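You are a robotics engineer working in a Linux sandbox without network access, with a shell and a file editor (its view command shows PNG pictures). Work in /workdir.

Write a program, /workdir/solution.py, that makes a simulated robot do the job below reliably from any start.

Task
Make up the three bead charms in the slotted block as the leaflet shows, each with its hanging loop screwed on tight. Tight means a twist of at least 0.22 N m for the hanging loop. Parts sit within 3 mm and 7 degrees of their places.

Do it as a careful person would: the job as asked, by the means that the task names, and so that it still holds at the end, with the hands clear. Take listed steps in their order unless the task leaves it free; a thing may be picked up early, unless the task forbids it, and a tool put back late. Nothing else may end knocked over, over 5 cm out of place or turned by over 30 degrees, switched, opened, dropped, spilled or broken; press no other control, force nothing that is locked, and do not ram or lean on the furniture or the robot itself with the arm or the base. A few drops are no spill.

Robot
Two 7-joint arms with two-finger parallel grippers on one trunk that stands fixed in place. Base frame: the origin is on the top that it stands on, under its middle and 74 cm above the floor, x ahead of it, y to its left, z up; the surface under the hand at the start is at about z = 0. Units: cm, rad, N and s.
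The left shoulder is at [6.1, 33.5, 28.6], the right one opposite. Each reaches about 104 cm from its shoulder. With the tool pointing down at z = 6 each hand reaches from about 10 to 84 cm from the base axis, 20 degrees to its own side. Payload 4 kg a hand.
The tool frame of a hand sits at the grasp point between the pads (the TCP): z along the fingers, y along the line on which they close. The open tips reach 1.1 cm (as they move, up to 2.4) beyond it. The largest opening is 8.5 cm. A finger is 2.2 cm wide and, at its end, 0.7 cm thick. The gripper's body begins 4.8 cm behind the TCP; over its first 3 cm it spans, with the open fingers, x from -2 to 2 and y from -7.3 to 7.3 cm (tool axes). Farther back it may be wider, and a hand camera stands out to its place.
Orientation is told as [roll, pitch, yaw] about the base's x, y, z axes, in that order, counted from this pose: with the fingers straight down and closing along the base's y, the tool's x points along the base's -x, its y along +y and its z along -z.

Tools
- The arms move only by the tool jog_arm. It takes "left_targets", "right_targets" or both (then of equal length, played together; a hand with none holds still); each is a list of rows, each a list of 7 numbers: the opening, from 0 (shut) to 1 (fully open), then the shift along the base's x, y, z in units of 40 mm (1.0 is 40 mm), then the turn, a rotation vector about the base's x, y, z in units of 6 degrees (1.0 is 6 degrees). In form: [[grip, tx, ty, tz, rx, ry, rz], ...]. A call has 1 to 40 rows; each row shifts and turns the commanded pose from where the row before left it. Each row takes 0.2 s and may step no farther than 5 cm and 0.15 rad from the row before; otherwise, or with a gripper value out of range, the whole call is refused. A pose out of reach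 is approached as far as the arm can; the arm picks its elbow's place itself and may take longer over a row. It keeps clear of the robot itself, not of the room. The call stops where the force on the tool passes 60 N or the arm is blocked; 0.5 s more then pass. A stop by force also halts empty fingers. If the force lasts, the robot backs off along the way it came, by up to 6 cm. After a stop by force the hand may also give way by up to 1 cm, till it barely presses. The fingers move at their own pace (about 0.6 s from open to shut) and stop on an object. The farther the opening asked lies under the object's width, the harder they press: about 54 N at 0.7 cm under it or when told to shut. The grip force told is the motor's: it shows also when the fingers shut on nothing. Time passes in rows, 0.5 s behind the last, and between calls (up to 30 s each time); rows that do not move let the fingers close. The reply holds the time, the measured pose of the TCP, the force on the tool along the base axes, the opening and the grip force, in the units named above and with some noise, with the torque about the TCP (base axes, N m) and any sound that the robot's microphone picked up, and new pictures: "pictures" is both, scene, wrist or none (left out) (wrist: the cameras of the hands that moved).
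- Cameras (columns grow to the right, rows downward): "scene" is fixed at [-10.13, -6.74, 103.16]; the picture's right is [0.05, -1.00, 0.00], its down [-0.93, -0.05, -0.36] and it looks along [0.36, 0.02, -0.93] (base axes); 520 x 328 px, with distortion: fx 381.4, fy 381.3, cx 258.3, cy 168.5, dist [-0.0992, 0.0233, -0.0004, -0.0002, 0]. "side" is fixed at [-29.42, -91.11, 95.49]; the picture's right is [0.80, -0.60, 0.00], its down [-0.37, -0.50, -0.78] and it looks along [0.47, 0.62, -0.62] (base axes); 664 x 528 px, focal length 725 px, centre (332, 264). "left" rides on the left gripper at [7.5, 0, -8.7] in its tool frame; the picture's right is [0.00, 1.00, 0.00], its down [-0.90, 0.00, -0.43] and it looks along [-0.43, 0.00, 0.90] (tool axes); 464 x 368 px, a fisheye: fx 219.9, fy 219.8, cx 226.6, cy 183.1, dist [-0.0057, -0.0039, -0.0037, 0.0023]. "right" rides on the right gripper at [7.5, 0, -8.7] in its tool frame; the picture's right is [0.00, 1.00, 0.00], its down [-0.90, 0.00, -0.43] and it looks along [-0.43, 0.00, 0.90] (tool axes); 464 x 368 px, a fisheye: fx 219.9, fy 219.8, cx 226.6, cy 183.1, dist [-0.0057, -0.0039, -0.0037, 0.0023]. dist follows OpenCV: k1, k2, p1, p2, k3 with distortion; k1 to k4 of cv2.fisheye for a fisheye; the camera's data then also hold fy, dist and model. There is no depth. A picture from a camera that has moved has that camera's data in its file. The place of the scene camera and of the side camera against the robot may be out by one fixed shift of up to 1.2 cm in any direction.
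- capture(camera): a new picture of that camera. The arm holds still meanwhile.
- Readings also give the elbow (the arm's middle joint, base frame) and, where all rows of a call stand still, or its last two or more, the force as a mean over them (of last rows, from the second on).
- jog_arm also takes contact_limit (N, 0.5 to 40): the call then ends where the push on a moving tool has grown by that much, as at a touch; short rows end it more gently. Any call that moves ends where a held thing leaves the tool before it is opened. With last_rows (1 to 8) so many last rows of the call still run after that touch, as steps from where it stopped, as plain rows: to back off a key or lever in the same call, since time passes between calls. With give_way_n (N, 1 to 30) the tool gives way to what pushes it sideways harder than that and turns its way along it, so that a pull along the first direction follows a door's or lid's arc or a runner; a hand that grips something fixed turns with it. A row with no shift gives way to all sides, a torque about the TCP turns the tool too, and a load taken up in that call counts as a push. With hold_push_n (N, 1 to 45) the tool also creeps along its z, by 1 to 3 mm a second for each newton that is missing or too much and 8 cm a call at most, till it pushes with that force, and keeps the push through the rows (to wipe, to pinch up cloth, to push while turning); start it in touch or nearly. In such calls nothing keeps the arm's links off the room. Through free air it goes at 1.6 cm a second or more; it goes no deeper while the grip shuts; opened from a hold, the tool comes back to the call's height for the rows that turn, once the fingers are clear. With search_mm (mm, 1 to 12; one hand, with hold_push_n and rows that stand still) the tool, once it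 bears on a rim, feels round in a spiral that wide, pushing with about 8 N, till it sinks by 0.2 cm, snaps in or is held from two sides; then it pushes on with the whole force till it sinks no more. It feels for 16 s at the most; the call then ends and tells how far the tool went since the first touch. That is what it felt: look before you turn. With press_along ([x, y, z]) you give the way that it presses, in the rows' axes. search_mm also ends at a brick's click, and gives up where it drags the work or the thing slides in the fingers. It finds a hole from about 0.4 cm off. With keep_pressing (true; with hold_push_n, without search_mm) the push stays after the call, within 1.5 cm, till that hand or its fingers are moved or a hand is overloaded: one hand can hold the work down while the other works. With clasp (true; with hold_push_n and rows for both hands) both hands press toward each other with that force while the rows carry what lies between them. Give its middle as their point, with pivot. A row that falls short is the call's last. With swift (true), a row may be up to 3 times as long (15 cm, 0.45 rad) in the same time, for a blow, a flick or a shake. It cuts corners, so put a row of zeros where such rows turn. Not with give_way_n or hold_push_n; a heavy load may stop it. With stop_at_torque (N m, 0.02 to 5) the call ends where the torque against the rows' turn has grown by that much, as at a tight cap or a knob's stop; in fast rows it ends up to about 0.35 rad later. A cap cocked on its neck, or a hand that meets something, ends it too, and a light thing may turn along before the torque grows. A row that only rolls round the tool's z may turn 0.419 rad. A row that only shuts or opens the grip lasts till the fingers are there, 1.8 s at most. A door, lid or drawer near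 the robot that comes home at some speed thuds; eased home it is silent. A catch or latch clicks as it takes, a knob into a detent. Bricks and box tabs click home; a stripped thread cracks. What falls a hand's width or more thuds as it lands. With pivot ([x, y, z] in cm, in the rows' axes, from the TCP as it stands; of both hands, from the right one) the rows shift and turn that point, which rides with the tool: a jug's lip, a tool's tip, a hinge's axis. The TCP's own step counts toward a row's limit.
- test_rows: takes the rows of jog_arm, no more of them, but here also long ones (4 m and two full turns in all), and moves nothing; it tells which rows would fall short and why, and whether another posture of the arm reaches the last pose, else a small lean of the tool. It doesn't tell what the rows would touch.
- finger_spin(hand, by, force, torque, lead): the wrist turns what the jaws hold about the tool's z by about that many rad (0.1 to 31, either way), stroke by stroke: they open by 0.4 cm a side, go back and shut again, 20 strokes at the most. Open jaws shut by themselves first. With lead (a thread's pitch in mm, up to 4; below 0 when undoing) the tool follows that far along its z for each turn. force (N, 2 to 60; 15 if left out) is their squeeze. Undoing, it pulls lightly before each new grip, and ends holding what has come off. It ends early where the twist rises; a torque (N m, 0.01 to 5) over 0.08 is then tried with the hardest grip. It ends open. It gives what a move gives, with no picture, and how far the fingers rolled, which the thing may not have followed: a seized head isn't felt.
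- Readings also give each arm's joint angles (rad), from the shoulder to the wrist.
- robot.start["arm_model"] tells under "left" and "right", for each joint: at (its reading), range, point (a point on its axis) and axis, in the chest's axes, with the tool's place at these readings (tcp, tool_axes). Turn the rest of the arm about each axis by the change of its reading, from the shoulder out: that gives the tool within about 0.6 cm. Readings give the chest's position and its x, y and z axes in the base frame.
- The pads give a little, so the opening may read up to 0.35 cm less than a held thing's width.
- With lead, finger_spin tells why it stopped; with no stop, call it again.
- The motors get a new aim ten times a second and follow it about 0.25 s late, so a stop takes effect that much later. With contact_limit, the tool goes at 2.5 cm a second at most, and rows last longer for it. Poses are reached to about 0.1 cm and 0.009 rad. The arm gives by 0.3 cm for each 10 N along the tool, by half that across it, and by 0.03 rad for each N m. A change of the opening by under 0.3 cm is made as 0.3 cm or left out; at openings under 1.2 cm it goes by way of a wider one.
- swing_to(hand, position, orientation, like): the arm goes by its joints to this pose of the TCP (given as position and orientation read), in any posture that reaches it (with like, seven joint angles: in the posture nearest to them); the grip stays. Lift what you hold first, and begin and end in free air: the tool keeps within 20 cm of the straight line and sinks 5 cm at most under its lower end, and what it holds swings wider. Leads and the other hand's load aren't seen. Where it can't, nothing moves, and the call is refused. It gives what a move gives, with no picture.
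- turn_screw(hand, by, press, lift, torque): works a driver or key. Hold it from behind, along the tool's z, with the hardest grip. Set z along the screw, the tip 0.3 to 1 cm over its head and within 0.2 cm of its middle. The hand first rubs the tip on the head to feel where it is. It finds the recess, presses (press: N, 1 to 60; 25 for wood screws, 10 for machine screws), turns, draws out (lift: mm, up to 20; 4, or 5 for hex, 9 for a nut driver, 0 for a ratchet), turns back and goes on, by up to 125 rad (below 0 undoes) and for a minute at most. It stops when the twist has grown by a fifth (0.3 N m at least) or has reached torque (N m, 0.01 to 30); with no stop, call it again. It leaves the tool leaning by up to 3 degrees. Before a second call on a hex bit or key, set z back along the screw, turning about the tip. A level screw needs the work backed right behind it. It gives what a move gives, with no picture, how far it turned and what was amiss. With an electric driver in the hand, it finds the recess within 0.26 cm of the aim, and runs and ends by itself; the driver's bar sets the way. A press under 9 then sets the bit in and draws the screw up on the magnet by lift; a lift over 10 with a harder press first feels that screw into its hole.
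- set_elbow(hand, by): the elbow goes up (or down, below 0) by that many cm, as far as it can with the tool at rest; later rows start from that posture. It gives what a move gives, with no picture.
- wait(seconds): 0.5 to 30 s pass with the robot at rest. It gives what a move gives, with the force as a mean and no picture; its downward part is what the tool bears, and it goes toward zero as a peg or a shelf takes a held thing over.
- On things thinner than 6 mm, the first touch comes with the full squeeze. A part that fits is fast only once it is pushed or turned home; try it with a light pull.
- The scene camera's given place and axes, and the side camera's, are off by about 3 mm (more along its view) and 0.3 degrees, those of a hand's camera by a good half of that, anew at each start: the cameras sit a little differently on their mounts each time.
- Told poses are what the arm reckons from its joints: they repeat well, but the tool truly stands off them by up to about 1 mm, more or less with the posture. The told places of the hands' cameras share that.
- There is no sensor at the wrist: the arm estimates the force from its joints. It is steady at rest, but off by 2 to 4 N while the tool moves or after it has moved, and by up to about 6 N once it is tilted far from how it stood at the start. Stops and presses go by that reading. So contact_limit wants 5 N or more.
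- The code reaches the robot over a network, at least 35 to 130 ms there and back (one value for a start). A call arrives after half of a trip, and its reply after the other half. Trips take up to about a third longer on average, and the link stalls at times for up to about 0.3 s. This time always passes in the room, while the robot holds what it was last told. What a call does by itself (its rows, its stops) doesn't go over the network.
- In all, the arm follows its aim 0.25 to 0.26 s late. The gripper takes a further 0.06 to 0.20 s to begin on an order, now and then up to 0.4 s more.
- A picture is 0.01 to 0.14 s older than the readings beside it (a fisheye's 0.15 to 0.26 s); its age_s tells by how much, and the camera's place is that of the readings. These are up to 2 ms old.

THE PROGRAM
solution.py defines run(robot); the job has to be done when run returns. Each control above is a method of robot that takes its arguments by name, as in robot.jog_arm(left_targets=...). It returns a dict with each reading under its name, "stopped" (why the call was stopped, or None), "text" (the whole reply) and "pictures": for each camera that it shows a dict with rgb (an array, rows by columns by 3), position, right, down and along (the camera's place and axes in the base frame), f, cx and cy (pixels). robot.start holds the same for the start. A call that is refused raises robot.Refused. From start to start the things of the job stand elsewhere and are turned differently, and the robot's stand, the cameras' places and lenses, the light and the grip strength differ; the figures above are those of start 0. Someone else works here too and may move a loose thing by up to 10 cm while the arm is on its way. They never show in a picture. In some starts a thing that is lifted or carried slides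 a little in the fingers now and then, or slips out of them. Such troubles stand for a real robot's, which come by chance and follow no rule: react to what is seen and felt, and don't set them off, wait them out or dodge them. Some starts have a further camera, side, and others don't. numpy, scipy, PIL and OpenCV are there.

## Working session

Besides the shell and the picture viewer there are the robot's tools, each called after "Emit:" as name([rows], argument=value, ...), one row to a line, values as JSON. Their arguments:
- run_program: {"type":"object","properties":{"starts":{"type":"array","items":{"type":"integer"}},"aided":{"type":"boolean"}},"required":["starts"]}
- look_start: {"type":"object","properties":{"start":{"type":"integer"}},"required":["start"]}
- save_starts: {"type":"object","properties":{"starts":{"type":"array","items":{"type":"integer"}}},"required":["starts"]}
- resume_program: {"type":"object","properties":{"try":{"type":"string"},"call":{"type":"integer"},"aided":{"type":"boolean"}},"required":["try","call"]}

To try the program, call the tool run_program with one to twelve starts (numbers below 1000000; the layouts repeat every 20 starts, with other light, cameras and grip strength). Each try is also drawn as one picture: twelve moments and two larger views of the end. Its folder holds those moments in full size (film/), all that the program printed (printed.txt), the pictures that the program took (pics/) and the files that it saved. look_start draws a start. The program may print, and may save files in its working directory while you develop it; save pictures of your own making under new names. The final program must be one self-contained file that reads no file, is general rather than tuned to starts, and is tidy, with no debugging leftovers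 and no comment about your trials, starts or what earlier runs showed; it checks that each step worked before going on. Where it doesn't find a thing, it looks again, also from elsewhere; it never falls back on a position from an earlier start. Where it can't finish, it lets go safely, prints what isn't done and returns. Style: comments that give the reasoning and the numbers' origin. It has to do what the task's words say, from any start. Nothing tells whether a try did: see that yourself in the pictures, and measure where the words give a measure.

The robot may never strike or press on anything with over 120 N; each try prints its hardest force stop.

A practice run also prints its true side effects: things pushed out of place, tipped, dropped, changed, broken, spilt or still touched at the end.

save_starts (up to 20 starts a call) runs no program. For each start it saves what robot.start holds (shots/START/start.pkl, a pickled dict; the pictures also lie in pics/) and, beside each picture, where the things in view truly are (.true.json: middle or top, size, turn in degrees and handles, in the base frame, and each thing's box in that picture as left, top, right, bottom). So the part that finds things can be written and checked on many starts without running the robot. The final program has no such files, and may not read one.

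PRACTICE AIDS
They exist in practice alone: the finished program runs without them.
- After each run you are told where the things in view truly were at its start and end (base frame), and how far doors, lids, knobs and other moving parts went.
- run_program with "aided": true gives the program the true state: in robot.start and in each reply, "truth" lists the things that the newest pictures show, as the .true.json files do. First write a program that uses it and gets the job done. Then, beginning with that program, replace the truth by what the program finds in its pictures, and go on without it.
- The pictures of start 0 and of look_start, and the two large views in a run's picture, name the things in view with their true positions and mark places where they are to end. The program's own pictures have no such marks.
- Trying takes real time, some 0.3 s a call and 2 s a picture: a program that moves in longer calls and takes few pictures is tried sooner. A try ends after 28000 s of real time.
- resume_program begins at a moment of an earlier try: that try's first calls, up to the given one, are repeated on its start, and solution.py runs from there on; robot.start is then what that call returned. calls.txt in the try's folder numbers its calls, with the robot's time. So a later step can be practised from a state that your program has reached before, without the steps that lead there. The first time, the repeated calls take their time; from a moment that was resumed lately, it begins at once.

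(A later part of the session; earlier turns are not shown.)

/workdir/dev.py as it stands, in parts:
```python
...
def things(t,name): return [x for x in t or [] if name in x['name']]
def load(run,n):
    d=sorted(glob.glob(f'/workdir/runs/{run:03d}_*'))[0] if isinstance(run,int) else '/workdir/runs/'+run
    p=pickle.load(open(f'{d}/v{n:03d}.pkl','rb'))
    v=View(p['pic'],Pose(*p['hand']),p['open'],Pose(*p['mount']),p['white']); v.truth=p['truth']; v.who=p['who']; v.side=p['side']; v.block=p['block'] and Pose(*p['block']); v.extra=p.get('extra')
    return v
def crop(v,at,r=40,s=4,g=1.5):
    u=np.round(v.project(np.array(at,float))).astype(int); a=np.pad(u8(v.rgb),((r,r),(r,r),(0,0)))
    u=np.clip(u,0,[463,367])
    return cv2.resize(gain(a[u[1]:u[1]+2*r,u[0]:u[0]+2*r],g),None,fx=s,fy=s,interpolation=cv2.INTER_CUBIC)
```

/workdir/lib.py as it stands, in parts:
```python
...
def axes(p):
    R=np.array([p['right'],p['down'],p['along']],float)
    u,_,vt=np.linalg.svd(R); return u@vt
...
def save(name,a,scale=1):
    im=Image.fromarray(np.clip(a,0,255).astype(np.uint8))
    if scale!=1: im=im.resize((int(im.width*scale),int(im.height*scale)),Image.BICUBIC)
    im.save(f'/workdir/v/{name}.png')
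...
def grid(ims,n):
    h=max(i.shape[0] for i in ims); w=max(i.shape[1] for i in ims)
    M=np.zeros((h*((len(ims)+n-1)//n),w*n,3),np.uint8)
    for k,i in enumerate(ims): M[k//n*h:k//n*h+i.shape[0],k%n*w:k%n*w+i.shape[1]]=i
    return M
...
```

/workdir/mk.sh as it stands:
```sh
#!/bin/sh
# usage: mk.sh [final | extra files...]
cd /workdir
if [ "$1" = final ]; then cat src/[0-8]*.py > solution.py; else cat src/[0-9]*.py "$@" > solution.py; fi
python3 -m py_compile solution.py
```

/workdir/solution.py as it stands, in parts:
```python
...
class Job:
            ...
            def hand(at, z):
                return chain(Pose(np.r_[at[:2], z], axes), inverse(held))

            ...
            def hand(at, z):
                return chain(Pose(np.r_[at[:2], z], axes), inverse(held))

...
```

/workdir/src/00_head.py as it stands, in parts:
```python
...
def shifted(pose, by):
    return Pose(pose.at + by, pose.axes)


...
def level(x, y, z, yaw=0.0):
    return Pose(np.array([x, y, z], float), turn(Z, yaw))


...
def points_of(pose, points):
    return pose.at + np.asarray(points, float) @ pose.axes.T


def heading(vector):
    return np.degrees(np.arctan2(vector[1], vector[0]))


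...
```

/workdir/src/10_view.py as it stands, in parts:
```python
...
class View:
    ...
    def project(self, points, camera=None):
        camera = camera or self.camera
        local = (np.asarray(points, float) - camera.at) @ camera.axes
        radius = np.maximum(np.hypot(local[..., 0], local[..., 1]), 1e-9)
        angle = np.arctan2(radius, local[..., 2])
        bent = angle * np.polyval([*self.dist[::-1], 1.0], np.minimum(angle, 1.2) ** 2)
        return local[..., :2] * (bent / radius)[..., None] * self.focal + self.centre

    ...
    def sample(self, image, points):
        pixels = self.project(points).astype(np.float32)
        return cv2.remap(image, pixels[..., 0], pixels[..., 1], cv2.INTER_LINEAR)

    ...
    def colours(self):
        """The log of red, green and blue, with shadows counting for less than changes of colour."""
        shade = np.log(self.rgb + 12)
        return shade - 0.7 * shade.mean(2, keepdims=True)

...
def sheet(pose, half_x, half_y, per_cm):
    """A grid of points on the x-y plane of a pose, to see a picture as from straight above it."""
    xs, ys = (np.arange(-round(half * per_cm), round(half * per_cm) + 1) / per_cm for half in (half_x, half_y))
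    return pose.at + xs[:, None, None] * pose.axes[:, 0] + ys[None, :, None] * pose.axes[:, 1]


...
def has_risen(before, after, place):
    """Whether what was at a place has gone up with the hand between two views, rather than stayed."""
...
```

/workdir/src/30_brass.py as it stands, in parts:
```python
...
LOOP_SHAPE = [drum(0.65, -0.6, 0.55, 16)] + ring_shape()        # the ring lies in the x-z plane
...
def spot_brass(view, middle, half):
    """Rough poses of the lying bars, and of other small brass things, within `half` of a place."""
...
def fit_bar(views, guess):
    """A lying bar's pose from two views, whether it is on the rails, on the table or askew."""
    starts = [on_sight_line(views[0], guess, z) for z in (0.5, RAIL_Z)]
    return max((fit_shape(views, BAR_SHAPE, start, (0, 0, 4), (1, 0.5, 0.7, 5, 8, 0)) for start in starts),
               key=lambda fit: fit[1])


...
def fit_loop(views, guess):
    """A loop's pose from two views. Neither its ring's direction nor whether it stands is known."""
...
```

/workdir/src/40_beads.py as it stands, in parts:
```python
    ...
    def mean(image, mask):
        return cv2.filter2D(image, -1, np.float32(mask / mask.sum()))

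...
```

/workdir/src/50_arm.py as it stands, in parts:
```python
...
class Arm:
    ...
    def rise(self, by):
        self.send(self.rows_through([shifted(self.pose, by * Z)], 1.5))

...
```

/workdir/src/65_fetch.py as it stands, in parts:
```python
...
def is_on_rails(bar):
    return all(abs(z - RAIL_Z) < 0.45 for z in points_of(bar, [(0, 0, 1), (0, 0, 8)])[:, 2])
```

```bash
cd /workdir; cat > t25.py <<'E'
from dev import *
import time
np.set_printoptions(suppress=True,precision=2)
def overlay(v,shape,pose,col=(0,255,0),r=40,s=4):
    c=points_of(pose,(0,0,.5)); im=crop(v,c,r,s); u0=np.round(v.project(c))-r
    for piece in shape:
        u=v.project(points_of(pose,piece))-u0
        cv2.polylines(im,[np.round((cv2.convexHull(u.astype(np.float32))+.5)*s-.5).astype(np.int32)],True,col,1)
    return im
ims=[]
for s in (2,5):
    run=f'024_start{s}'; vs=[load(run,int(f[-7:-4])) for f in sorted(glob.glob(f'runs/{run}/v*.pkl'))]
    wide=vs[9]; t=time.time(); bars,oth=spot_brass(wide,wide.camera.at*(1,1,0),14); print('spot',time.time()-t,[b.at for b in bars],[b.at for b in oth])
    for b in bars:
        t=time.time(); p,q=fit_bar([wide,vs[10]],b); tr=min(things(wide.truth,'bar'),key=lambda x:np.linalg.norm(x['centre']-points_of(p,(0,0,5.5))))
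        print('bar',points_of(p,(0,0,5.5))-tr['centre'],p.axes[:,2],q,is_on_rails(p),round(time.time()-t,1))
    for n,v in enumerate(vs):
        if v.who[-1]=='pick_loop' and vs[n-1].who[-1]=='view_from':
            t=time.time(); g=level(*v.hand.at[:2],1.0); p,q=fit_loop([vs[n-1],v],shifted(g,(.3,.2,0)))
            print('loop',p.at-g.at,p.axes[:,2],heading(p.axes[:,0]),q,round(time.time()-t,1),[(x['centre'],x['yaw']) for x in things(v.truth,'loop')])
            ims+=[overlay(x,LOOP_SHAPE,p,r=24,s=5) for x in (vs[n-1],v)]
        if v.who[-1]=='set_loop' and 0.3<v.hand.at[2]-vs[n-1].hand.at[2]<.8:
            place=np.r_[v.hand.at[:2],11.1-1.25]
            cells = sheet(level(*place), 1.3, 1.3, 15); before,after=vs[n-1],v
            seen = before.sample(before.colours(), cells)
            print('risen',has_risen(before,v,place),[np.abs(after.sample(after.colours(), cells + lift) - seen).mean() for lift in (0, after.hand.at - before.hand.at)])
save('a',grid(ims,6))
E
python3 t25.py
```

```text
spot 0.07872843742370605 [array([34.16, 30.98,  1.5 ]), array([34.16, 24.98,  1.5 ]), array([34.17, 19.02,  1.5 ]), array([44.77, 18.97,  1.5 ])] [array([30.97, 25.12,  1.5 ]), array([30.97, 30.99,  1.5 ]), array([31.22, 19.37,  1.5 ])]
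bar [0.07 0.07 0.04] [ 1.    0.01 -0.01] 0.9485127 True 0.2
bar [0.12 0.04 0.07] [ 1.    0.01 -0.01] 0.9488751 True 0.2
bar [0.12 0.09 0.02] [ 1.    0.   -0.02] 0.96000826 True 0.2
bar [ 0.44  0.09 -0.04] [-0.94  0.03  0.35] 0.41631705 False 0.2
loop [-0.01  0.01  0.25] [0. 0. 1.] -10.460442079432909 0.9626646 0.9 [([30.9, 30.9, 1.9], -65.0)]
risen True [np.float32(0.13229097), np.float32(0.036521427)]
loop [ 0.02 -0.03  0.31] [0. 0. 1.] 140.36009689808324 0.950214 0.9 [([30.9, 30.9, 1.9], -65.0)]
risen True [np.float32(0.1106742), np.float32(0.039000254)]
loop [-0.07 -0.05  0.2 ] [0. 0. 1.] 109.8876883345166 0.9592609 0.9 [([30.9, 30.9, 1.9], -65.0)]
risen True [np.float32(0.123561665), np.float32(0.036898367)]
spot 0.0918281078338623 [array([27.67, 33.93,  1.5 ]), array([26.81, 27.95,  1.5 ]), array([25.68, 22.08,  1.5 ]), array([35.8 , 20.47,  1.5 ]), array([37.66, 31.78,  1.5 ]), array([36.66, 25.78,  1.5 ])] [array([24.37, 34.27,  1.5 ]), array([22.5 , 22.77,  1.5 ]), array([23.5 , 28.52,  1.5 ])]
bar [0.14 0.01 0.  ] [ 0.99 -0.17  0.01] 0.9442676 True 0.2
bar [ 0.05 -0.06  0.08] [ 0.99 -0.17  0.03] 0.94611335 True 0.2
bar [ 0.07 -0.02  0.08] [ 0.99 -0.16  0.03] 0.95890737 True 0.2
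bar [ 0.36 -0.07  0.29] [-0.98  0.19 -0.  ] 0.51671255 True 0.2
bar [ 0.54 -0.03 -0.02] [-0.93 -0.01  0.37] 0.24781114 False 0.2
bar [ 0.33 -0.13 -0.41] [-0.9   0.14  0.41] 0.2981388 False 0.2
loop [-0.21  0.3   0.16] [0. 0. 1.] 155.25748305638035 0.96407133 0.9 [([24.4, 34.2, 1.9], -74.0)]
risen True [np.float32(0.18379071), np.float32(0.026305795)]
loop [-0.34  0.13  0.26] [0. 0. 1.] 130.4701323074388 0.9654749 0.9 [([24.4, 34.2, 1.9], -74.0)]
risen True [np.float32(0.18984342), np.float32(0.026371252)]
loop [-0.36 -0.05  0.24] [0. 0. 1.] 101.32372530913293 0.9691458 0.9 [([24.4, 34.2, 1.9], -74.0)]
risen True [np.float32(0.16648635), np.float32(0.032592766)]
```

View /workdir/v/a.png

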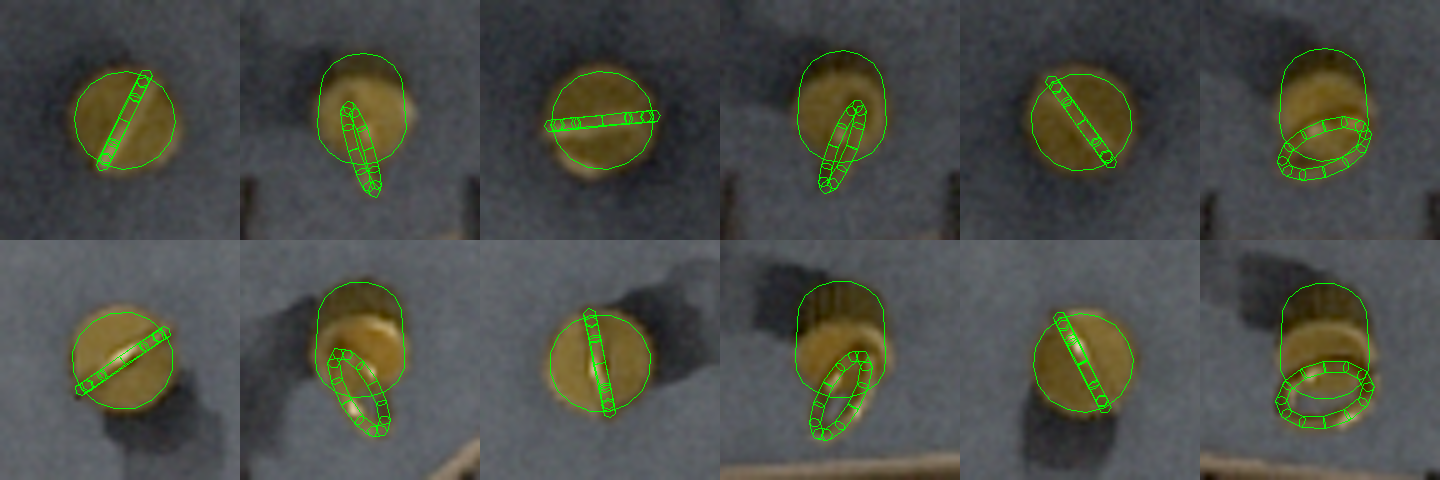

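```bash
cd /workdir; mkdir -p ex; cat > ex/noscrew.py <<'E'
def _noscrew(self,slot,ring): self.left.rise(3)
Job.screw_loop=_noscrew
E
./mk.sh ex/noscrew.py
```

```text
(no output)
```

Emit:
run_program(starts=[0,1,3,6], aided=true)

```text
start 0: the program ran to its end; ended at 3648 s after 2166 calls; force stops 0; side effects: none; picture: runs/025_start0/film.png
truly, at the start (base frame, cm): charm bar middle [32.0, 32.3, 2.2], turned -89.0 degrees; dark wooden bead middle [26.7, -22.6, 1.2], turned 160.0 degrees; confetti bead middle [21.2, -17.8, 1.8], turned -180.0 degrees; spacer disc middle [32.2, -27.4, 1.0], turned -160.0 degrees; confetti bead middle [21.2, -32.2, 1.8], turned -140.0 degrees; charm bar middle [32.0, 26.4, 2.2], turned -89.0 degrees; dark wooden bead middle [21.2, -27.4, 1.2], turned -150.0 degrees; confetti bead middle [32.2, -22.6, 1.8], turned -130.0 degrees; spacer disc middle [26.7, -17.8, 1.0], turned -110.0 degrees; confetti bead middle [26.7, -32.2, 1.8], turned -90.0 degrees; charm bar middle [32.1, 20.6, 2.2], turned -89.0 degrees; dark wooden bead middle [32.2, -32.2, 1.2], turned -100.0 degrees; confetti bead middle [26.7, -27.4, 1.8], turned -80.0 degrees; spacer disc middle [21.2, -22.6, 1.0], turned -60.0 degrees; confetti bead middle [32.2, -17.8, 1.8], turned -40.0 degrees; hanging loop middle [23.3, 32.1, 1.9], turned -64.0 degrees
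truly, at the end (base frame, cm): charm bar middle [27.6, 1.0, 6.3], turned -90.0 degrees; dark wooden bead middle [27.7, 7.5, 4.5], turned -176.0 degrees; confetti bead middle [27.7, 7.6, 6.4], turned -172.0 degrees; spacer disc middle [27.6, 1.1, 10.4], turned -50.0 degrees; confetti bead middle [27.7, 7.5, 9.8], turned -40.0 degrees; charm bar middle [27.6, 7.5, 6.3], turned -91.0 degrees; dark wooden bead middle [27.6, 1.0, 4.5], turned -118.0 degrees; confetti bead middle [27.7, 1.0, 7.8], turned -121.0 degrees; spacer disc middle [27.6, 1.0, 9.5], turned -90.0 degrees; confetti bead middle [26.7, -32.2, 1.8], turned -90.0 degrees; charm bar middle [27.5, -5.5, 6.3], turned -90.0 degrees; dark wooden bead middle [27.7, 1.0, 5.9], turned -152.0 degrees; confetti bead middle [26.7, -27.4, 1.8], turned -80.0 degrees; spacer disc middle [27.7, 7.5, 8.1], turned -31.0 degrees; confetti bead middle [32.2, -17.8, 1.8], turned -40.0 degrees; hanging loop middle [15.0, 1.2, 0.7], turned -128.0 degrees
Not done: charm 3 from its part 2 (dark) on, as the jaws did not get it
Not done: charm 2 from its part 4 (spacer) on, as it was not found
Not done: charm 1 from its part 6 (loop) on, as it has slid in the fingers
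sim 3648.4 real 3276 views 315 32 ['292s the left tool went since the first touch: [-0.02, 0.02, -0.01]', '423s Setback dark2: it is not on the rod', '650s Setback dark3: it has to be put down upright and within reach', '800s Setback dark3: it has to be put down upright and within reach', '988s Setback dark3: it has to be put down upright and within reach', '1086s Setback dark3: it has to be put down upright and within reach', '1158s Setback dark3: the jaws did not get it', '1195s Setback dark3: the jaws did not get it']

start 1: the program ran to its end; ended at 2544 s after 1865 calls; force stops 0; side effects: none; picture: runs/025_start1/film.png
truly, at the start (base frame, cm): charm bar middle [34.7, 21.4, 2.2], turned -85.0 degrees; dark wooden bead middle [31.7, -32.6, 1.2], turned 160.0 degrees; confetti bead middle [26.2, -27.8, 1.8], turned -180.0 degrees; spacer disc middle [37.2, -37.4, 1.0], turned -160.0 degrees; confetti bead middle [26.2, -42.2, 1.8], turned -140.0 degrees; charm bar middle [35.2, 15.6, 2.2], turned -85.0 degrees; dark wooden bead middle [26.2, -37.4, 1.2], turned -150.0 degrees; confetti bead middle [37.2, -32.6, 1.8], turned -130.0 degrees; spacer disc middle [31.7, -27.8, 1.0], turned -110.0 degrees; confetti bead middle [31.7, -42.2, 1.8], turned -90.0 degrees; charm bar middle [35.7, 9.7, 2.2], turned -85.0 degrees; dark wooden bead middle [37.2, -42.2, 1.2], turned -100.0 degrees; confetti bead middle [31.7, -37.4, 1.8], turned -80.0 degrees; spacer disc middle [26.2, -32.6, 1.0], turned -60.0 degrees; confetti bead middle [37.2, -27.8, 1.8], turned -40.0 degrees; hanging loop middle [26.1, 20.6, 1.9], turned -60.0 degrees
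truly, at the end (base frame, cm): charm bar middle [32.7, -9.1, 6.3], turned -90.0 degrees; dark wooden bead middle [32.7, -2.5, 4.5], turned -93.0 degrees; confetti bead middle [32.8, -2.5, 7.8], turned 177.0 degrees; spacer disc middle [32.8, -9.1, 8.1], turned 109.0 degrees; confetti bead middle [26.2, -42.2, 1.8], turned -140.0 degrees; charm bar middle [32.7, -2.5, 6.3], turned -90.0 degrees; dark wooden bead middle [32.7, -2.5, 5.9], turned -93.0 degrees; confetti bead middle [32.7, -9.1, 6.4], turned -36.0 degrees; spacer disc middle [32.8, -2.5, 10.4], turned -105.0 degrees; confetti bead middle [32.8, -9.1, 9.8], turned 3.0 degrees; charm bar middle [32.7, -15.5, 6.3], turned -90.0 degrees; dark wooden bead middle [32.7, -9.1, 4.5], turned -15.0 degrees; confetti bead middle [31.7, -37.4, 1.8], turned -80.0 degrees; spacer disc middle [32.8, -2.5, 9.5], turned -15.0 degrees; confetti bead middle [37.2, -27.8, 1.8], turned -40.0 degrees; hanging loop middle [26.1, 20.6, 1.9], turned -60.0 degrees
Not done: charm 3 from its part 1 (bar) on, as it was not found
Not done: charm 1 from its part 4 (spacer) on, as the rod did not go into its hole
sim 2543.7 real 4520 views 148 17 ['279s Setback bar3: it does not stand in the slot', '553s Trouble bar3: it was not found', '630s Setback dark1: it is not on the rod', '938s Setback spacer1: it is not on the rod', '992s Setback spacer1: it is not on the rod', '1023s Setback spacer1: it has slid in the fingers', '1156s Setback spacer1: the rod did not go into its hole', '1287s Setback spacer1: the rod did not go into its hole']

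start 3: the program ran to its end; ended at 6335 s after 4107 calls; force stops 0; side effects: none; picture: runs/025_start3/film.png
truly, at the start (base frame, cm): charm bar middle [39.4, 32.9, 2.2], turned -90.0 degrees; dark wooden bead middle [36.7, -22.6, 1.2], turned 160.0 degrees; confetti bead middle [31.2, -17.8, 1.8], turned -180.0 degrees; spacer disc middle [42.2, -27.4, 1.0], turned -160.0 degrees; confetti bead middle [30.9, -40.3, 1.3], turned 60.0 degrees; charm bar middle [39.4, 27.0, 2.2], turned -90.0 degrees; dark wooden bead middle [31.2, -27.4, 1.2], turned -150.0 degrees; confetti bead middle [42.2, -22.6, 1.8], turned -130.0 degrees; spacer disc middle [36.7, -17.8, 1.0], turned -110.0 degrees; confetti bead middle [36.7, -32.2, 1.8], turned -90.0 degrees; charm bar middle [39.4, 21.2, 2.2], turned -90.0 degrees; dark wooden bead middle [42.2, -32.2, 1.2], turned -100.0 degrees; confetti bead middle [36.7, -27.4, 1.8], turned -80.0 degrees; spacer disc middle [31.2, -22.6, 1.0], turned -60.0 degrees; confetti bead middle [42.2, -17.8, 1.8], turned -40.0 degrees; hanging loop middle [30.7, 32.8, 1.9], turned -65.0 degrees
truly, at the end (base frame, cm): charm bar middle [37.8, 0.8, 6.3], turned -91.0 degrees; dark wooden bead middle [37.9, 7.3, 4.5], turned -143.0 degrees; confetti bead middle [37.7, 7.3, 7.8], turned 173.0 degrees; spacer disc middle [37.6, 0.8, 8.6], turned 111.0 degrees; confetti bead middle [37.4, 7.2, 12.1], turned 128.0 degrees; charm bar middle [37.9, 7.3, 6.3], turned -91.0 degrees; dark wooden bead middle [37.8, 7.3, 5.9], turned -111.0 degrees; confetti bead middle [37.7, 0.9, 6.9], turned 121.0 degrees; spacer disc middle [37.5, 7.3, 10.4], turned -7.0 degrees; confetti bead middle [37.5, 0.9, 10.3], turned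 17.0 degrees; charm bar middle [37.9, -5.7, 6.3], turned -91.0 degrees; dark wooden bead middle [37.9, 0.9, 4.5], turned 3.0 degrees; confetti bead middle [36.7, -27.4, 1.8], turned -80.0 degrees; spacer disc middle [37.6, 7.3, 9.5], turned -28.0 degrees; confetti bead middle [42.2, -17.8, 1.8], turned -40.0 degrees; hanging loop middle [37.3, 0.5, 5.2], turned 125.0 degrees
Not done: charm 3 from its part 2 (dark) on, as it has to be put down upright and within reach
Not done: charm 1 from its part 6 (loop) on, as it has to be put down upright and within reach
Not done: charm 2 from its part 6 (loop) on, as it has to be put down upright and within reach
sim 6334.9 real 5887 views 652 75 ['206s the left tool went since the first touch: [0.03, -0.01, -1.57] | stopp', '323s Setback dark1: it is not on the rod', '434s Setback dark2: it is not on the rod', '587s right hand out of reach, approached as far as the arm can: row 4 (row ', '588s right hand out of reach, approached as far as the arm can: row 1 (row ', '588s Setback dark2: the right arm did not get to [28.2 21.2  8.2]', '806s right hand out of reach, approached as far as the arm can: row 4 (row ', '807s right hand out of reach, approached as far as the arm can: row 2 (row ']

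start 6: the program ran to its end; ended at 3734 s after 2354 calls; force stops 1, the hardest at 60 N; side effects: none; picture: runs/025_start6/film.png
truly, at the start (base frame, cm): charm bar middle [36.3, 23.7, 2.2], turned -93.0 degrees; dark wooden bead middle [31.7, -32.6, 1.2], turned 160.0 degrees; confetti bead middle [26.2, -27.8, 1.8], turned -180.0 degrees; spacer disc middle [37.2, -37.4, 1.0], turned -160.0 degrees; confetti bead middle [26.2, -42.2, 1.8], turned -140.0 degrees; charm bar middle [35.9, 17.8, 2.2], turned -93.0 degrees; dark wooden bead middle [26.2, -37.4, 1.2], turned -150.0 degrees; confetti bead middle [37.2, -32.6, 1.8], turned -130.0 degrees; spacer disc middle [31.7, -27.8, 1.0], turned -110.0 degrees; confetti bead middle [31.7, -42.2, 1.8], turned -90.0 degrees; charm bar middle [35.6, 12.0, 2.2], turned -93.0 degrees; dark wooden bead middle [37.2, -42.2, 1.2], turned -100.0 degrees; confetti bead middle [31.7, -37.4, 1.8], turned -80.0 degrees; spacer disc middle [26.2, -32.6, 1.0], turned -60.0 degrees; confetti bead middle [37.2, -27.8, 1.8], turned -40.0 degrees; hanging loop middle [27.6, 24.1, 1.9], turned -68.0 degrees
truly, at the end (base frame, cm): charm bar middle [34.3, -16.5, 6.3], turned -93.0 degrees; dark wooden bead middle [35.3, -3.6, 4.5], turned -110.0 degrees; confetti bead middle [32.7, -2.3, 3.9], turned 173.0 degrees; spacer disc middle [37.2, -37.4, 1.0], turned -160.0 degrees; confetti bead middle [26.2, -42.2, 1.8], turned -140.0 degrees; charm bar middle [35.3, -3.6, 6.3], turned -93.0 degrees; dark wooden bead middle [35.4, -3.6, 5.9], turned -87.0 degrees; confetti bead middle [37.2, -32.6, 1.8], turned -130.0 degrees; spacer disc middle [31.7, -27.8, 1.0], turned -110.0 degrees; confetti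 bead middle [31.7, -42.2, 1.8], turned -90.0 degrees; charm bar middle [34.6, -9.9, 6.3], turned -93.0 degrees; dark wooden bead middle [34.7, -10.0, 4.5], turned -9.0 degrees; confetti bead middle [31.7, -37.4, 1.8], turned -80.0 degrees; spacer disc middle [26.2, -32.6, 1.0], turned -60.0 degrees; confetti bead middle [37.2, -27.8, 1.8], turned -40.0 degrees; hanging loop middle [16.2, 17.3, 1.3], turned 21.0 degrees
Not done: charm 2 from its part 2 (dark) on, as the jaws did not get it
Not done: charm 3 from its part 2 (dark) on, as the jaws did not get it
Not done: charm 1 from its part 3 (pink) on, as it was not found
sim 3734.0 real 3182 views 435 32 ['331s Setback dark1: it is not on the rod', '439s stopped in row 1 (right hand): the force on the tool passed its limit ', '441s Setback dark2: it is not on the rod', '625s Setback dark2: the jaws did not get it', '788s Setback dark2: it has to be put down upright and within reach', '867s Setback dark2: the jaws did not get it', '918s Setback dark2: the jaws did not get it', '944s Setback dark2: the jaws did not get it']
```

```bash
cd /workdir; grep -n "!!!\|=====" runs/025_start0/log.txt | cut -c1-170 | head -70
```

```text
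15:[86s v9] ===== bar1 79r
30:[151s v14] ===== bar2 146r
46:[213s v19] ===== bar3 206r
64:[296s v24] ===== dark1 287r
81:[359s v27] ===== dark2 357r
96:[423s v30] !!! Setback _run_code/add_part/thread_bead it is not on the rod
113:[479s v33] ===== dark3 499r
160:[650s v52] !!! Setback add_part/thread_bead/fetch it has to be put down upright and within reach
204:[800s v68] !!! Setback add_part/thread_bead/fetch it has to be put down upright and within reach
255:[988s v86] !!! Setback add_part/thread_bead/fetch it has to be put down upright and within reach
285:[1086s v94] !!! Setback add_part/thread_bead/fetch it has to be put down upright and within reach
309:[1158s v101] !!! Setback thread_bead/fetch/lift the jaws did not get it
320:[1195s v103] !!! Setback thread_bead/fetch/lift the jaws did not get it
340:[1254s v109] !!! Setback add_part/thread_bead/fetch it has to be put down upright and within reach
362:[1340s v115] !!! Setback thread_bead/fetch/lift the jaws did not get it
377:[1370s v118] !!! Setback add_part/thread_bead/fetch it has to be put down upright and within reach
426:[1536s v135] !!! Setback thread_bead/fetch/lift the jaws did not get it
487:[1732s v159] !!! Setback thread_bead/fetch/lift the jaws did not get it
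542:[1888s v178] !!! Setback thread_bead/fetch/lift the jaws did not get it
543:[1888s v178] !!! Trouble _run_module_as_main/_run_code/add_part the jaws did not get it
544:[1889s v178] ===== pink1 1671r
560:[1948s v181] ===== yellow2 1738r
578:[2015s v184] ===== spacer1 1817r
594:[2084s v187] ===== spacer2 1891r
613:[2150s v190] !!! Setback _run_code/add_part/thread_bead it is not on the rod
630:[2209s v193] !!! Setback _run_code/add_part/thread_bead it is not on the rod
646:[2260s v199] !!! Setback add_part/thread_bead/fetch it lies out of reach
752:[2709s v246] !!! Trouble thread_bead/fetch/find it was not found
753:[2709s v246] ===== blue1 2437r
768:[2779s v249] ===== loop1 2510r
792:[2895s v258] !!! Setback add_part/add_loop/check_hold it has slid in the fingers
812:[2960s v263] !!! Setback add_part/add_loop/check_hold it has slid in the fingers
832:[3027s v268] !!! Setback add_part/add_loop/check_hold it has slid in the fingers
851:[3093s v273] !!! Setback add_part/add_loop/check_hold it has slid in the fingers
871:[3159s v278] !!! Setback add_part/add_loop/check_hold it has slid in the fingers
891:[3224s v283] !!! Setback add_part/add_loop/check_hold it has slid in the fingers
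911:[3291s v288] !!! Setback add_part/add_loop/check_hold it has slid in the fingers
931:[3356s v293] !!! Setback add_part/add_loop/check_hold it has slid in the fingers
951:[3422s v298] !!! Setback add_part/add_loop/check_hold it has slid in the fingers
971:[3490s v303] !!! Setback add_part/add_loop/check_hold it has slid in the fingers
991:[3555s v308] !!! Setback add_part/add_loop/check_hold it has slid in the fingers
1011:[3622s v313] !!! Setback add_part/add_loop/check_hold it has slid in the fingers
1012:[3622s v313] !!! Trouble _run_module_as_main/_run_code/add_part it has slid in the fingers
```

```bash
cd /workdir; awk '/===== dark1/{f=1} f&&n++<62' runs/025_start0/log.txt | cut -c1-250
```

```text
[296s v24] ===== dark1 287r
[303s v24]    swung l [29.98 45.99 22.01] [-180.    0.   -0.] q[-16   1  13 123   0  56  29] F[ 2.1  1.4 -1.6] o1.99
[308s v25] look fetch/find/view_down/view_from r [ 24.74 -31.17  15.3 ] [-105.   -0.    0.] q[  5  -1   0 142   0  39  69] F[ 0.  -0.6 -0.3] o3.47
[308s v25]    beads [('blue', 21, -32, 3.0), ('purple', 27, -32, 3.0), ('teal', 27, -27, 2.9), ('pink', 21, -18, 2.3), ('orange', 32, -18, 1.4), ('yellow', 32, -23, 1.2), ('spacer', 27, -18, 4.9), ('spacer', 21, -23, 4.7), ('spacer', 32, -27, 4.1), (
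[312s v26] look find/examine_bead/view_down/view_from r [ 30.39 -29.05   6.22] [-60.   0.  -0.] q[  7  23  -3 141   3  16 108] F[ 0.3  0.9 -0.5] o3.47
[312s v26]    beads [('dark', 27, -23, 2.5)]
[312s v26]    hole examine_bead [-0.03 -0.01  0.  ] 0.59
[312s v26] found dark <[ 26.67 -22.55   1.35] z[0.0, 0.0, 1.0] h0> true-est [ 0.03 -0.05 -0.15] tilt 0 yaw 160.0
[322s v26]    swung r [ 26.44 -22.72  19.96] [-150.   -6.   -0.] q[ 15   3 -12 127   1  57   2] F[ 1.  -1.8 -2.2] o2.5
[329s v26]    ! fetch/feel/send r [ 26.44 -22.76   2.99] [-150.   -6.    0.] q[ 23  31  -5 141  12  15  -9] F[ 0.1  0.1 -0.3] o2.5 stopped in row 12 (right hand): CONTACT
[330s v26]    ! fetch/feel/send r [ 26.45 -22.76   2.99] [-150.   -6.    0.] q[ 23  31  -5 141  12  15  -9] F[0. 0. 0.] o2.5 stopped in row 2 (right hand): CONTACT
[333s v26]    shut fetch/lift 1.60
[334s v26] lifted r [ 26.38 -22.69   7.2 ] [-150.   -6.   -0.] q[ 19  22 -10 139   9  25  -6] F[ 0.4  0.  -2.6] o1.6 held <[0.44 0.   1.87] z[-0.1, -0.01, -0.99] h-150> true-est [ 0.    0.05 -0.1 ] tilt 0 yaw 160.0
[340s v26] hold true-est [-0.03  0.07 -0.09] tilt 0 yaw -171.0
[341s v27] look _run_code/add_part/thread_bead/check_hold r [27.51  7.2  16.43] [-120.   -6.   -0.] q[61 32 -1 91  0 63 -2] F[-0.4  0.2  1.2] o1.6
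[341s v27]    hole check_hold [ 0.01  0.03 -0.  ] 0.77
[356s v27]    shut add_part/thread_bead 1.56
[359s v27] ===== dark2 357r
[366s v28] look fetch/find/view_down/view_from r [ 24.77 -31.14  15.21] [-105.   -0.   -0.] q[  9  -1   3 142   0  39  69] F[ 1.4 -1.  -0.2] o2.54
[366s v28]    beads [('purple', 27, -32, 3.1), ('blue', 21, -32, 3.0), ('teal', 27, -27, 2.9), ('pink', 21, -18, 2.3), ('orange', 32, -18, 1.5), ('yellow', 32, -22, 1.3), ('spacer', 27, -18, 4.9), ('spacer', 21, -23, 4.9), ('spacer', 32, -27, 3.9), (
[374s v29] look find/examine_bead/view_down/view_from r [ 27.55 -31.25  11.3 ] [-30.   0.   0.] q[ 10   9   7 143  -2  28 149] F[ 0.6 -0.4 -1.1] o2.54
[374s v29]    beads [('dark', 21, -27, 2.4)]
[374s v29]    hole examine_bead [-0.07 -0.01  0.  ] 0.56
[374s v29] found dark <[ 21.15 -27.38   1.35] z[0.0, 0.0, 1.0] h0> true-est [ 0.05 -0.02 -0.15] tilt 0 yaw -150.0
[392s v29]    ! fetch/feel/send r [ 21.31 -27.29   3.11] [-160.  -18.    0.] q[ 21  33   0 141   0  24  -1] F[-0.1  0.   0.1] o2.57 stopped in row 13 (right hand): CONTACT
[393s v29]    ! fetch/feel/send r [ 21.3  -27.3    3.11] [-160.  -18.    0.] q[ 21  33   0 142   0  23  -1] F[-0.4  0.9 -0.3] o2.57 stopped in row 2 (right hand): CONTACT
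[396s v29]    shut fetch/lift 1.56
[398s v29] lifted r [ 21.26 -27.3    7.35] [-160.  -18.   -0.] q[ 20  24   0 140   0  34   0] F[ 1.5  0.  -2.2] o1.56 held <[0.57 0.   1.97] z[-0.31, -0.0, -0.95] h-161> true-est [-0.    0.02 -0.1 ] tilt 0 yaw -150.0
[403s v29] hold true-est [ 0.05  0.05 -0.07] tilt 0 yaw -120.0
[404s v30] look _run_code/add_part/thread_bead/check_hold r [27.8   1.01 16.65] [-130.  -18.   -0.] q[55 34 -1 89 -2 75 -5] F[ 0.9  0.2 -0.2] o1.56
[404s v30]    hole check_hold [0.01 0.03 0.  ] 0.68
[421s v30]    shut add_part/thread_bead 0.35
[423s v30] !!! Setback _run_code/add_part/thread_bead it is not on the rod
[431s v31] look fetch/find/view_down/view_from r [ 24.74 -31.19  15.27] [-105.    0.    0.] q[  9  -2   3 143   0  39  69] F[ 0.2 -0.2 -1.1] o2.5
[431s v31]    beads [('blue', 21, -32, 3.0), ('purple', 27, -32, 3.0), ('teal', 27, -27, 2.8), ('pink', 21, -18, 2.2), ('orange', 32, -18, 1.3), ('yellow', 32, -22, 1.3), ('spacer', 27, -18, 4.9), ('spacer', 21, -23, 4.9), ('spacer', 32, -27, 3.9), (
[435s v32] look find/examine_bead/view_down/view_from r [ 30.25 -39.49   6.2 ] [-105.    0.    0.] q[-10  23   8 141 -11  17 102] F[ 0.9  0.1 -0.6] o2.5
[435s v32]    beads [('dark', 32, -32, 2.7)]
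[435s v32]    hole examine_bead [-0.04  0.01  0.  ] 0.68
[435s v32] found dark <[ 32.16 -32.17   1.35] z[0.0, 0.0, 1.0] h0> true-est [ 0.04 -0.03 -0.15] tilt 0 yaw -100.0
[443s v32]    ! fetch/feel/send r [ 32.12 -32.16   2.87] [-90.  -0.   0.] q[  3  30   3 141  -8   9  96] F[ 0.2 -0.8 -0.2] o2.5 stopped in row 13 (right hand): CONTACT
[444s v32]    ! fetch/feel/send r [ 32.14 -32.16   2.87] [-90.  -0.   0.] q[  3  30   3 141  -7   9  96] F[ 1.2 -1.3 -0.4] o2.5 stopped in row 2 (right hand): CONTACT
[448s v32]    shut fetch/lift 1.56
[449s v32] lifted r [ 32.09 -32.17   7.06] [-90.   0.  -0.] q[  4  22   4 139  -5  19  95] F[ 0.3 -0.5 -2.6] o1.56 held <[0.02 0.   1.8 ] z[0.01, 0.0, -1.0] h-90> true-est [ 0.01 -0.06 -0.06] tilt 0 yaw -100.0
[458s v32] hold true-est [-0.02 -0.05 -0.02] tilt 0 yaw -150.0
[459s v33] look _run_code/add_part/thread_bead/check_hold r [27.69  0.92 16.32] [-140.    1.   -0.] q[ 56  22  -2 108   1  49 -18] F[0.5 1.1 0.5] o1.56
[459s v33]    hole check_hold [-0.04 -0.03 -0.  ] 0.74
[470s v33]    ! thread_bead/feel/send r [27.72  1.06  7.75] [-140.    0.   -0.] q[ 56  32  -2 113   2  35 -19] F[ 1.5 -0.6  1. ] o1.56 stopped in row 15 (right hand): CONTACT
[471s v33]    ! thread_bead/feel/send r [27.68  1.03  7.74] [-140.    0.   -0.] q[ 56  32  -2 113   2  35 -19] F[1.7 0.1 0.7] o1.56 stopped in row 2 (right hand): CONTACT
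[477s v33]    shut add_part/thread_bead 1.56
[479s v33] ===== dark3 499r
[488s v34] look fetch/find/view_down/view_from r [ 24.73 -31.17  15.31] [-105.   -0.    0.] q[  8  -1   3 142   0  39  69] F[ 0.3 -0.2 -1.7] o2.54
[488s v34]    beads [('blue', 21, -32, 3.0), ('teal', 27, -27, 3.0), ('purple', 27, -32, 2.9), ('pink', 21, -18, 2.3), ('orange', 32, -18, 1.6), ('yellow', 32, -23, 1.2), ('spacer', 27, -18, 4.9), ('spacer', 21, -23, 4.8), ('spacer', 32, -27, 3.8), (
[491s v35] look fetch/find/view_down/view_from r [ 24.5  -28.2   15.17] [-135.    0.   -0.] q[ 11  -1  -3 142   0  39  32] F[ 1.  -2.5  0. ] o2.54
[491s v35]    beads [('blue', 21, -32, 3.2), ('purple', 27, -32, 3.0), ('teal', 27, -27, 2.7), ('pink', 21, -18, 2.2), ('orange', 32, -18, 1.5), ('yellow', 32, -22, 1.3), ('spacer', 27, -18, 5.0), ('spacer', 21, -23, 4.9), ('spacer', 32, -27, 4.6), (
[502s v36] look find/examine_bead/view_down/view_from r [ 19.36 -25.94  20.2 ] [75. -0. -0.] q[  24  -15   -2  140   -1   55 -131] F[ 1.7  0.  -1.8] o2.54
[502s v36]    beads []
[506s v37] look fetch/find/view_down/view_from r [ 14.75 -15.72  15.33] [105.   0.   0.] q[  38    0  -24  141    0   39 -138] F[ 1.6 -0.3 -1.5] o2.54
[506s v37]    beads [('teal', 27, -27, 4.0), ('pink', 21, -18, 2.2), ('blue', 21, -30, 1.8), ('spacer', 21, -23, 4.8), ('spacer', 27, -18, 4.5), ('dark', 28, -9, 1.2), ('dark', 11, -33, 1.0)]
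[520s v38] look find/examine_bead/view_down/view_from r [ 28.32 -16.69   6.24] [-90.  -0.   0.] q[ 36  24   0 137   1  19  54] F[ 0.9 -0.9 -1.5] o2.54
[520s v38]    beads []
[527s v39] look fetch/find/view_down/view_from r [ 23.22 -42.67  15.22] [-150.   -0.   -0.] q[-27   0   2 141   0  39  59] F[ 0.6  0.2 -0.5] o2.54
[527s v39]    beads [('purple', 27, -32, 3.4), ('teal', 27, -27, 3.2), ('blue', 21, -32, 2.9), ('spacer', 32, -27, 4.4), ('spacer', 41, -41, 1.6), ('spacer', 41, -46, 1.5), ('dark', 17, -25, 1.0)]
```

```bash
cd /workdir; awk '/===== dark1/{f=1} f&&n++<52' runs/025_start6/log.txt | grep -v "beads \[" | cut -c1-330; cat > t26.py <<'E'
from dev import *
import sys
run=sys.argv[1]; last=None
for f in sorted(glob.glob(f'runs/{run}/v*.pkl')):
    p=pickle.load(open(f,'rb')); t=[(x['name'],x['centre'],x['yaw']) for x in p['truth'] or [] if 'bar' in x['name'] and x['centre'][2]>6 and x['centre'][2]<6.5]
    if t and t!=last and len(t)==3: print(f[-8:-4],[(a[1],a[2]) for a in t]); last=t
print({x['name'] for x in p['truth']})
E
python3 t26.py 025_start6 | head -12
```

```text
[263s v23] ===== dark1 247r
[275s v24] look fetch/find/view_down/view_from r [ 24.47 -32.01  15.31] [165.  -0.   0.] q[  2  -2  -1 143   0  39 -17] F[-0.4 -2.3  0. ] o3.49
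[283s v24]    swung r [ 29.9  -39.75  20.01] [-105.    0.    0.] q[ -6   0  10 129   0  51  91] F[ 1.2 -0.6 -1.6] o3.49
[286s v25] look find/examine_bead/view_down/view_from r [ 29.82 -39.74   6.3 ] [-105.    0.    0.] q[-12  22   6 142  -8  16 100] F[ 1.7  0.8 -0.5] o3.49
[286s v25]    hole examine_bead [-0.03 -0.01  0.  ] 0.73
[286s v25] found dark <[ 31.71 -32.58   1.35] z[0.0, 0.0, 1.0] h0> true-est [-0.01 -0.02 -0.15] tilt 0 yaw 160.0
[303s v25]    ! fetch/feel/send r [ 31.61 -32.57   2.9 ] [140.   0.   0.] q[  2  30   1 142  -1   8 -40] F[-0.1  1.3  2.4] o2.5 stopped in row 12 (right hand): CONTACT
[304s v25]    ! fetch/feel/send r [ 31.61 -32.57   2.9 ] [140.   0.   0.] q[  1  30   1 142  -1   8 -40] F[-0.7 -1.3  1.1] o2.5 stopped in row 2 (right hand): CONTACT
[306s v25]    shut fetch/lift 1.60
[307s v25] lifted r [ 31.71 -32.61   7.08] [140.  -0.   0.] q[  1  22   1 139  -1  19 -39] F[-0.4 -0.9  0.7] o1.6 held <[0.01 0.   1.85] z[-0.0, 0.0, -1.0] h-220> true-est [-0.01  0.02 -0.03] tilt 0 yaw 160.0
[312s v25] hold true-est [ 0.01 -0.03 -0.05] tilt 0 yaw -111.0
[313s v26] look _run_code/add_part/thread_bead/check_hold r [32.69 -2.47 16.33] [-130.   -0.   -0.] q[ 47  23  -2 106   1  51   1] F[-0.5 -0.1  1.7] o1.6
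[313s v26]    hole check_hold [-0.14 -0.17  0.  ] 0.46
[328s v26]    shut add_part/thread_bead 0.35
[331s v26] !!! Setback _run_code/add_part/thread_bead it is not on the rod
[337s v27] look fetch/find/view_down/view_from r [ 24.53 -32.02  15.33] [165.   0.   0.] q[  5  -2   2 143   0  39 -18] F[ 0.8 -1.4  1.5] o2.5
[346s v27]    swung r [ 28.09 -44.65  20.02] [-75.   0.   0.] q[-15   0  14 128   0  51 134] F[ 0.2 -0.9  1.4] o2.5
[349s v28] look find/examine_bead/view_down/view_from r [ 28.11 -44.65   6.25] [-75.  -0.  -0.] q[-22  23   8 142 -10  16 144] F[ 2.2 -0.6  0.2] o2.5
[349s v28]    hole examine_bead [-0.04 -0.    0.  ] 0.78
[349s v28] found dark <[ 26.23 -37.4    1.35] z[0.0, 0.0, 1.0] h0> true-est [-0.03  0.   -0.15] tilt 0 yaw -150.0
[366s v28]    ! fetch/feel/send r [ 26.13 -37.34   3.03] [170.  -9.   0.] q[-12  30   1 142   0  16   2] F[-0.6 -0.7  1.4] o2.5 stopped in row 13 (right hand): CONTACT
[367s v28]    ! fetch/feel/send r [ 26.13 -37.34   3.03] [170.  -9.   0.] q[-12  30   1 142   0  16   2] F[ 0.2 -0.8  0.9] o2.5 stopped in row 2 (right hand): CONTACT
[370s v28]    shut fetch/lift 1.60
[372s v28] lifted r [ 26.02 -37.38   7.25] [170.  -9.   1.] q[-10  21   2 140   0  27   2] F[ 1.2 -1.4  0.9] o1.6 held <[0.52 0.   1.91] z[-0.15, 0.01, -0.99] h-190> true-est [-0.04 -0.06 -0.08] tilt 0 yaw -150.0
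[378s v28] hold true-est [-0.05 -0.08 -0.02] tilt 0 yaw -91.0
[378s v29] look _run_code/add_part/thread_bead/check_hold r [32.51 -2.71 16.51] [-130.   -9.    0.] q[49 28  0 98  1 62  1] F[-1.2 -1.9  0.8] o1.6
[378s v29]    hole check_hold [-0.12 -0.06  0.  ] 0.58
[389s v29]    ! thread_bead/feel/send r [32.53 -2.66  7.92] [-130.   -9.    1.] q[ 49  36   0 104   1  49   0] F[ 0.  -3.5  2.6] o1.6 stopped in row 16 (right hand): CONTACT
[390s v29]    ! thread_bead/feel/send r [32.58 -2.63  7.92] [-130.   -9.    1.] q[ 49  36   0 104   1  49   0] F[ 0.5 -4.1  2.5] o1.6 stopped in row 2 (right hand): CONTACT
[395s v29]    shut add_part/thread_bead 1.57
[397s v29] ===== dark2 392r
[403s v30] look fetch/find/view_down/view_from r [ 24.5  -32.03  15.32] [165.   0.  -0.] q[  4  -2   1 143   0  39 -17] F[-0.2 -3.3  1.2] o2.53
[407s v31] look find/examine_bead/view_down/view_from r [ 30.17 -40.4    6.3 ] [165.   0.   0.] q[-12  23   7 141  -9  17  12] F[ 0.6 -1.5 -0.3] o2.53
[407s v31]    hole examine_bead [ 0.   -0.02  0.  ] 0.76
[407s v31] found dark <[ 37.2  -42.16   1.35] z[0.0, 0.0, 1.0] h0> true-est [ 0.   -0.04 -0.15] tilt 0 yaw -100.0
[415s v31]    ! fetch/feel/send r [ 37.28 -42.11   2.91] [130.   0.   0.] q[ -7  33  13 129 -22  19 -11] F[-1.  -0.7  1.8] o2.56 stopped in row 13 (right hand): CONTACT
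[416s v31]    ! fetch/feel/send r [ 37.28 -42.11   2.91] [130.   0.   0.] q[ -7  33  13 129 -22  19 -11] F[-0.2 -0.9  0.4] o2.53 stopped in row 2 (right hand): CONTACT
[420s v31]    shut fetch/lift 1.60
[421s v31] lifted r [ 37.26 -42.11   7.12] [130.   0.   0.] q[ -2  27  18 128 -18  28 -15] F[ 1.1 -2.2  0.5] o1.6 held <[-0.04  0.    1.91] z[0.0, 0.0, -1.0] h-230> true-est [-0.04 -0.02 -0.11] tilt 0 yaw -100.0
[426s v31] hold true-est [ 0.05 -0.07 -0.04] tilt 0 yaw -10.0
[427s v32] look _run_code/add_part/thread_bead/check_hold r [32.68 -8.92 16.48] [-140.    0.    0.] q[ 39  18  -3 115   1  47  -3] F[ 0.5 -1.4  3.1] o1.6
[427s v32]    hole check_hold [ 0.02 -0.    0.  ] 0.66
[439s v32]    ! thread_bead/jaws/send r [32.84 -8.82  7.71] [-140.    1.   -0.] q[ 41  28  -1 121   1  30  -3] F[ 0.2 -2.8  1.3] o0.35 stopped in row 1 (right hand): the force on the tool passed its limit at 60 N (the readings are from after the stop); the commanded pose is now the measured one
[439s v32]    shut add_part/thread_bead 0.35
[441s v32] !!! Setback _run_code/add_part/thread_bead it is not on the rod
[446s v33] look fetch/find/view_down/view_from r [ 24.5  -31.98  15.34] [165.  -0.   0.] q[  5  -2   2 142   1  39 -18] F[ 0.5 -0.2  0.2] o2.5
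v023 [([32.7, -15.5, 6.3], -90.0), ([32.7, -2.5, 6.3], -90.0), ([32.7, -9.0, 6.3], -90.0)]
v033 [([32.7, -15.5, 6.3], -90.0), ([32.7, -2.5, 6.3], -90.0), ([32.7, -9.0, 6.3], -91.0)]
v070 [([32.8, -15.8, 6.3], -91.0), ([33.1, -2.8, 6.3], -91.0), ([33.0, -9.3, 6.3], -91.0)]
v091 [([33.1, -16.1, 6.3], -95.0), ([34.2, -3.2, 6.3], -95.0), ([33.6, -9.6, 6.3], -95.0)]
v169 [([33.1, -16.2, 6.3], -95.0), ([34.3, -3.2, 6.3], -95.0), ([33.7, -9.7, 6.3], -95.0)]
v204 [([34.0, -16.3, 6.3], -92.0), ([34.5, -3.3, 6.3], -92.0), ([34.2, -9.8, 6.3], -92.0)]
v376 [([34.2, -16.5, 6.3], -92.0), ([34.6, -3.5, 6.3], -92.0), ([34.4, -10.0, 6.3], -92.0)]
v391 [([34.3, -16.5, 6.3], -93.0), ([35.3, -3.6, 6.3], -93.0), ([34.6, -9.9, 6.3], -93.0)]
{'dark wooden bead', 'hanging loop', 'spacer disc', 'charm bar', 'confetti bead'}
```

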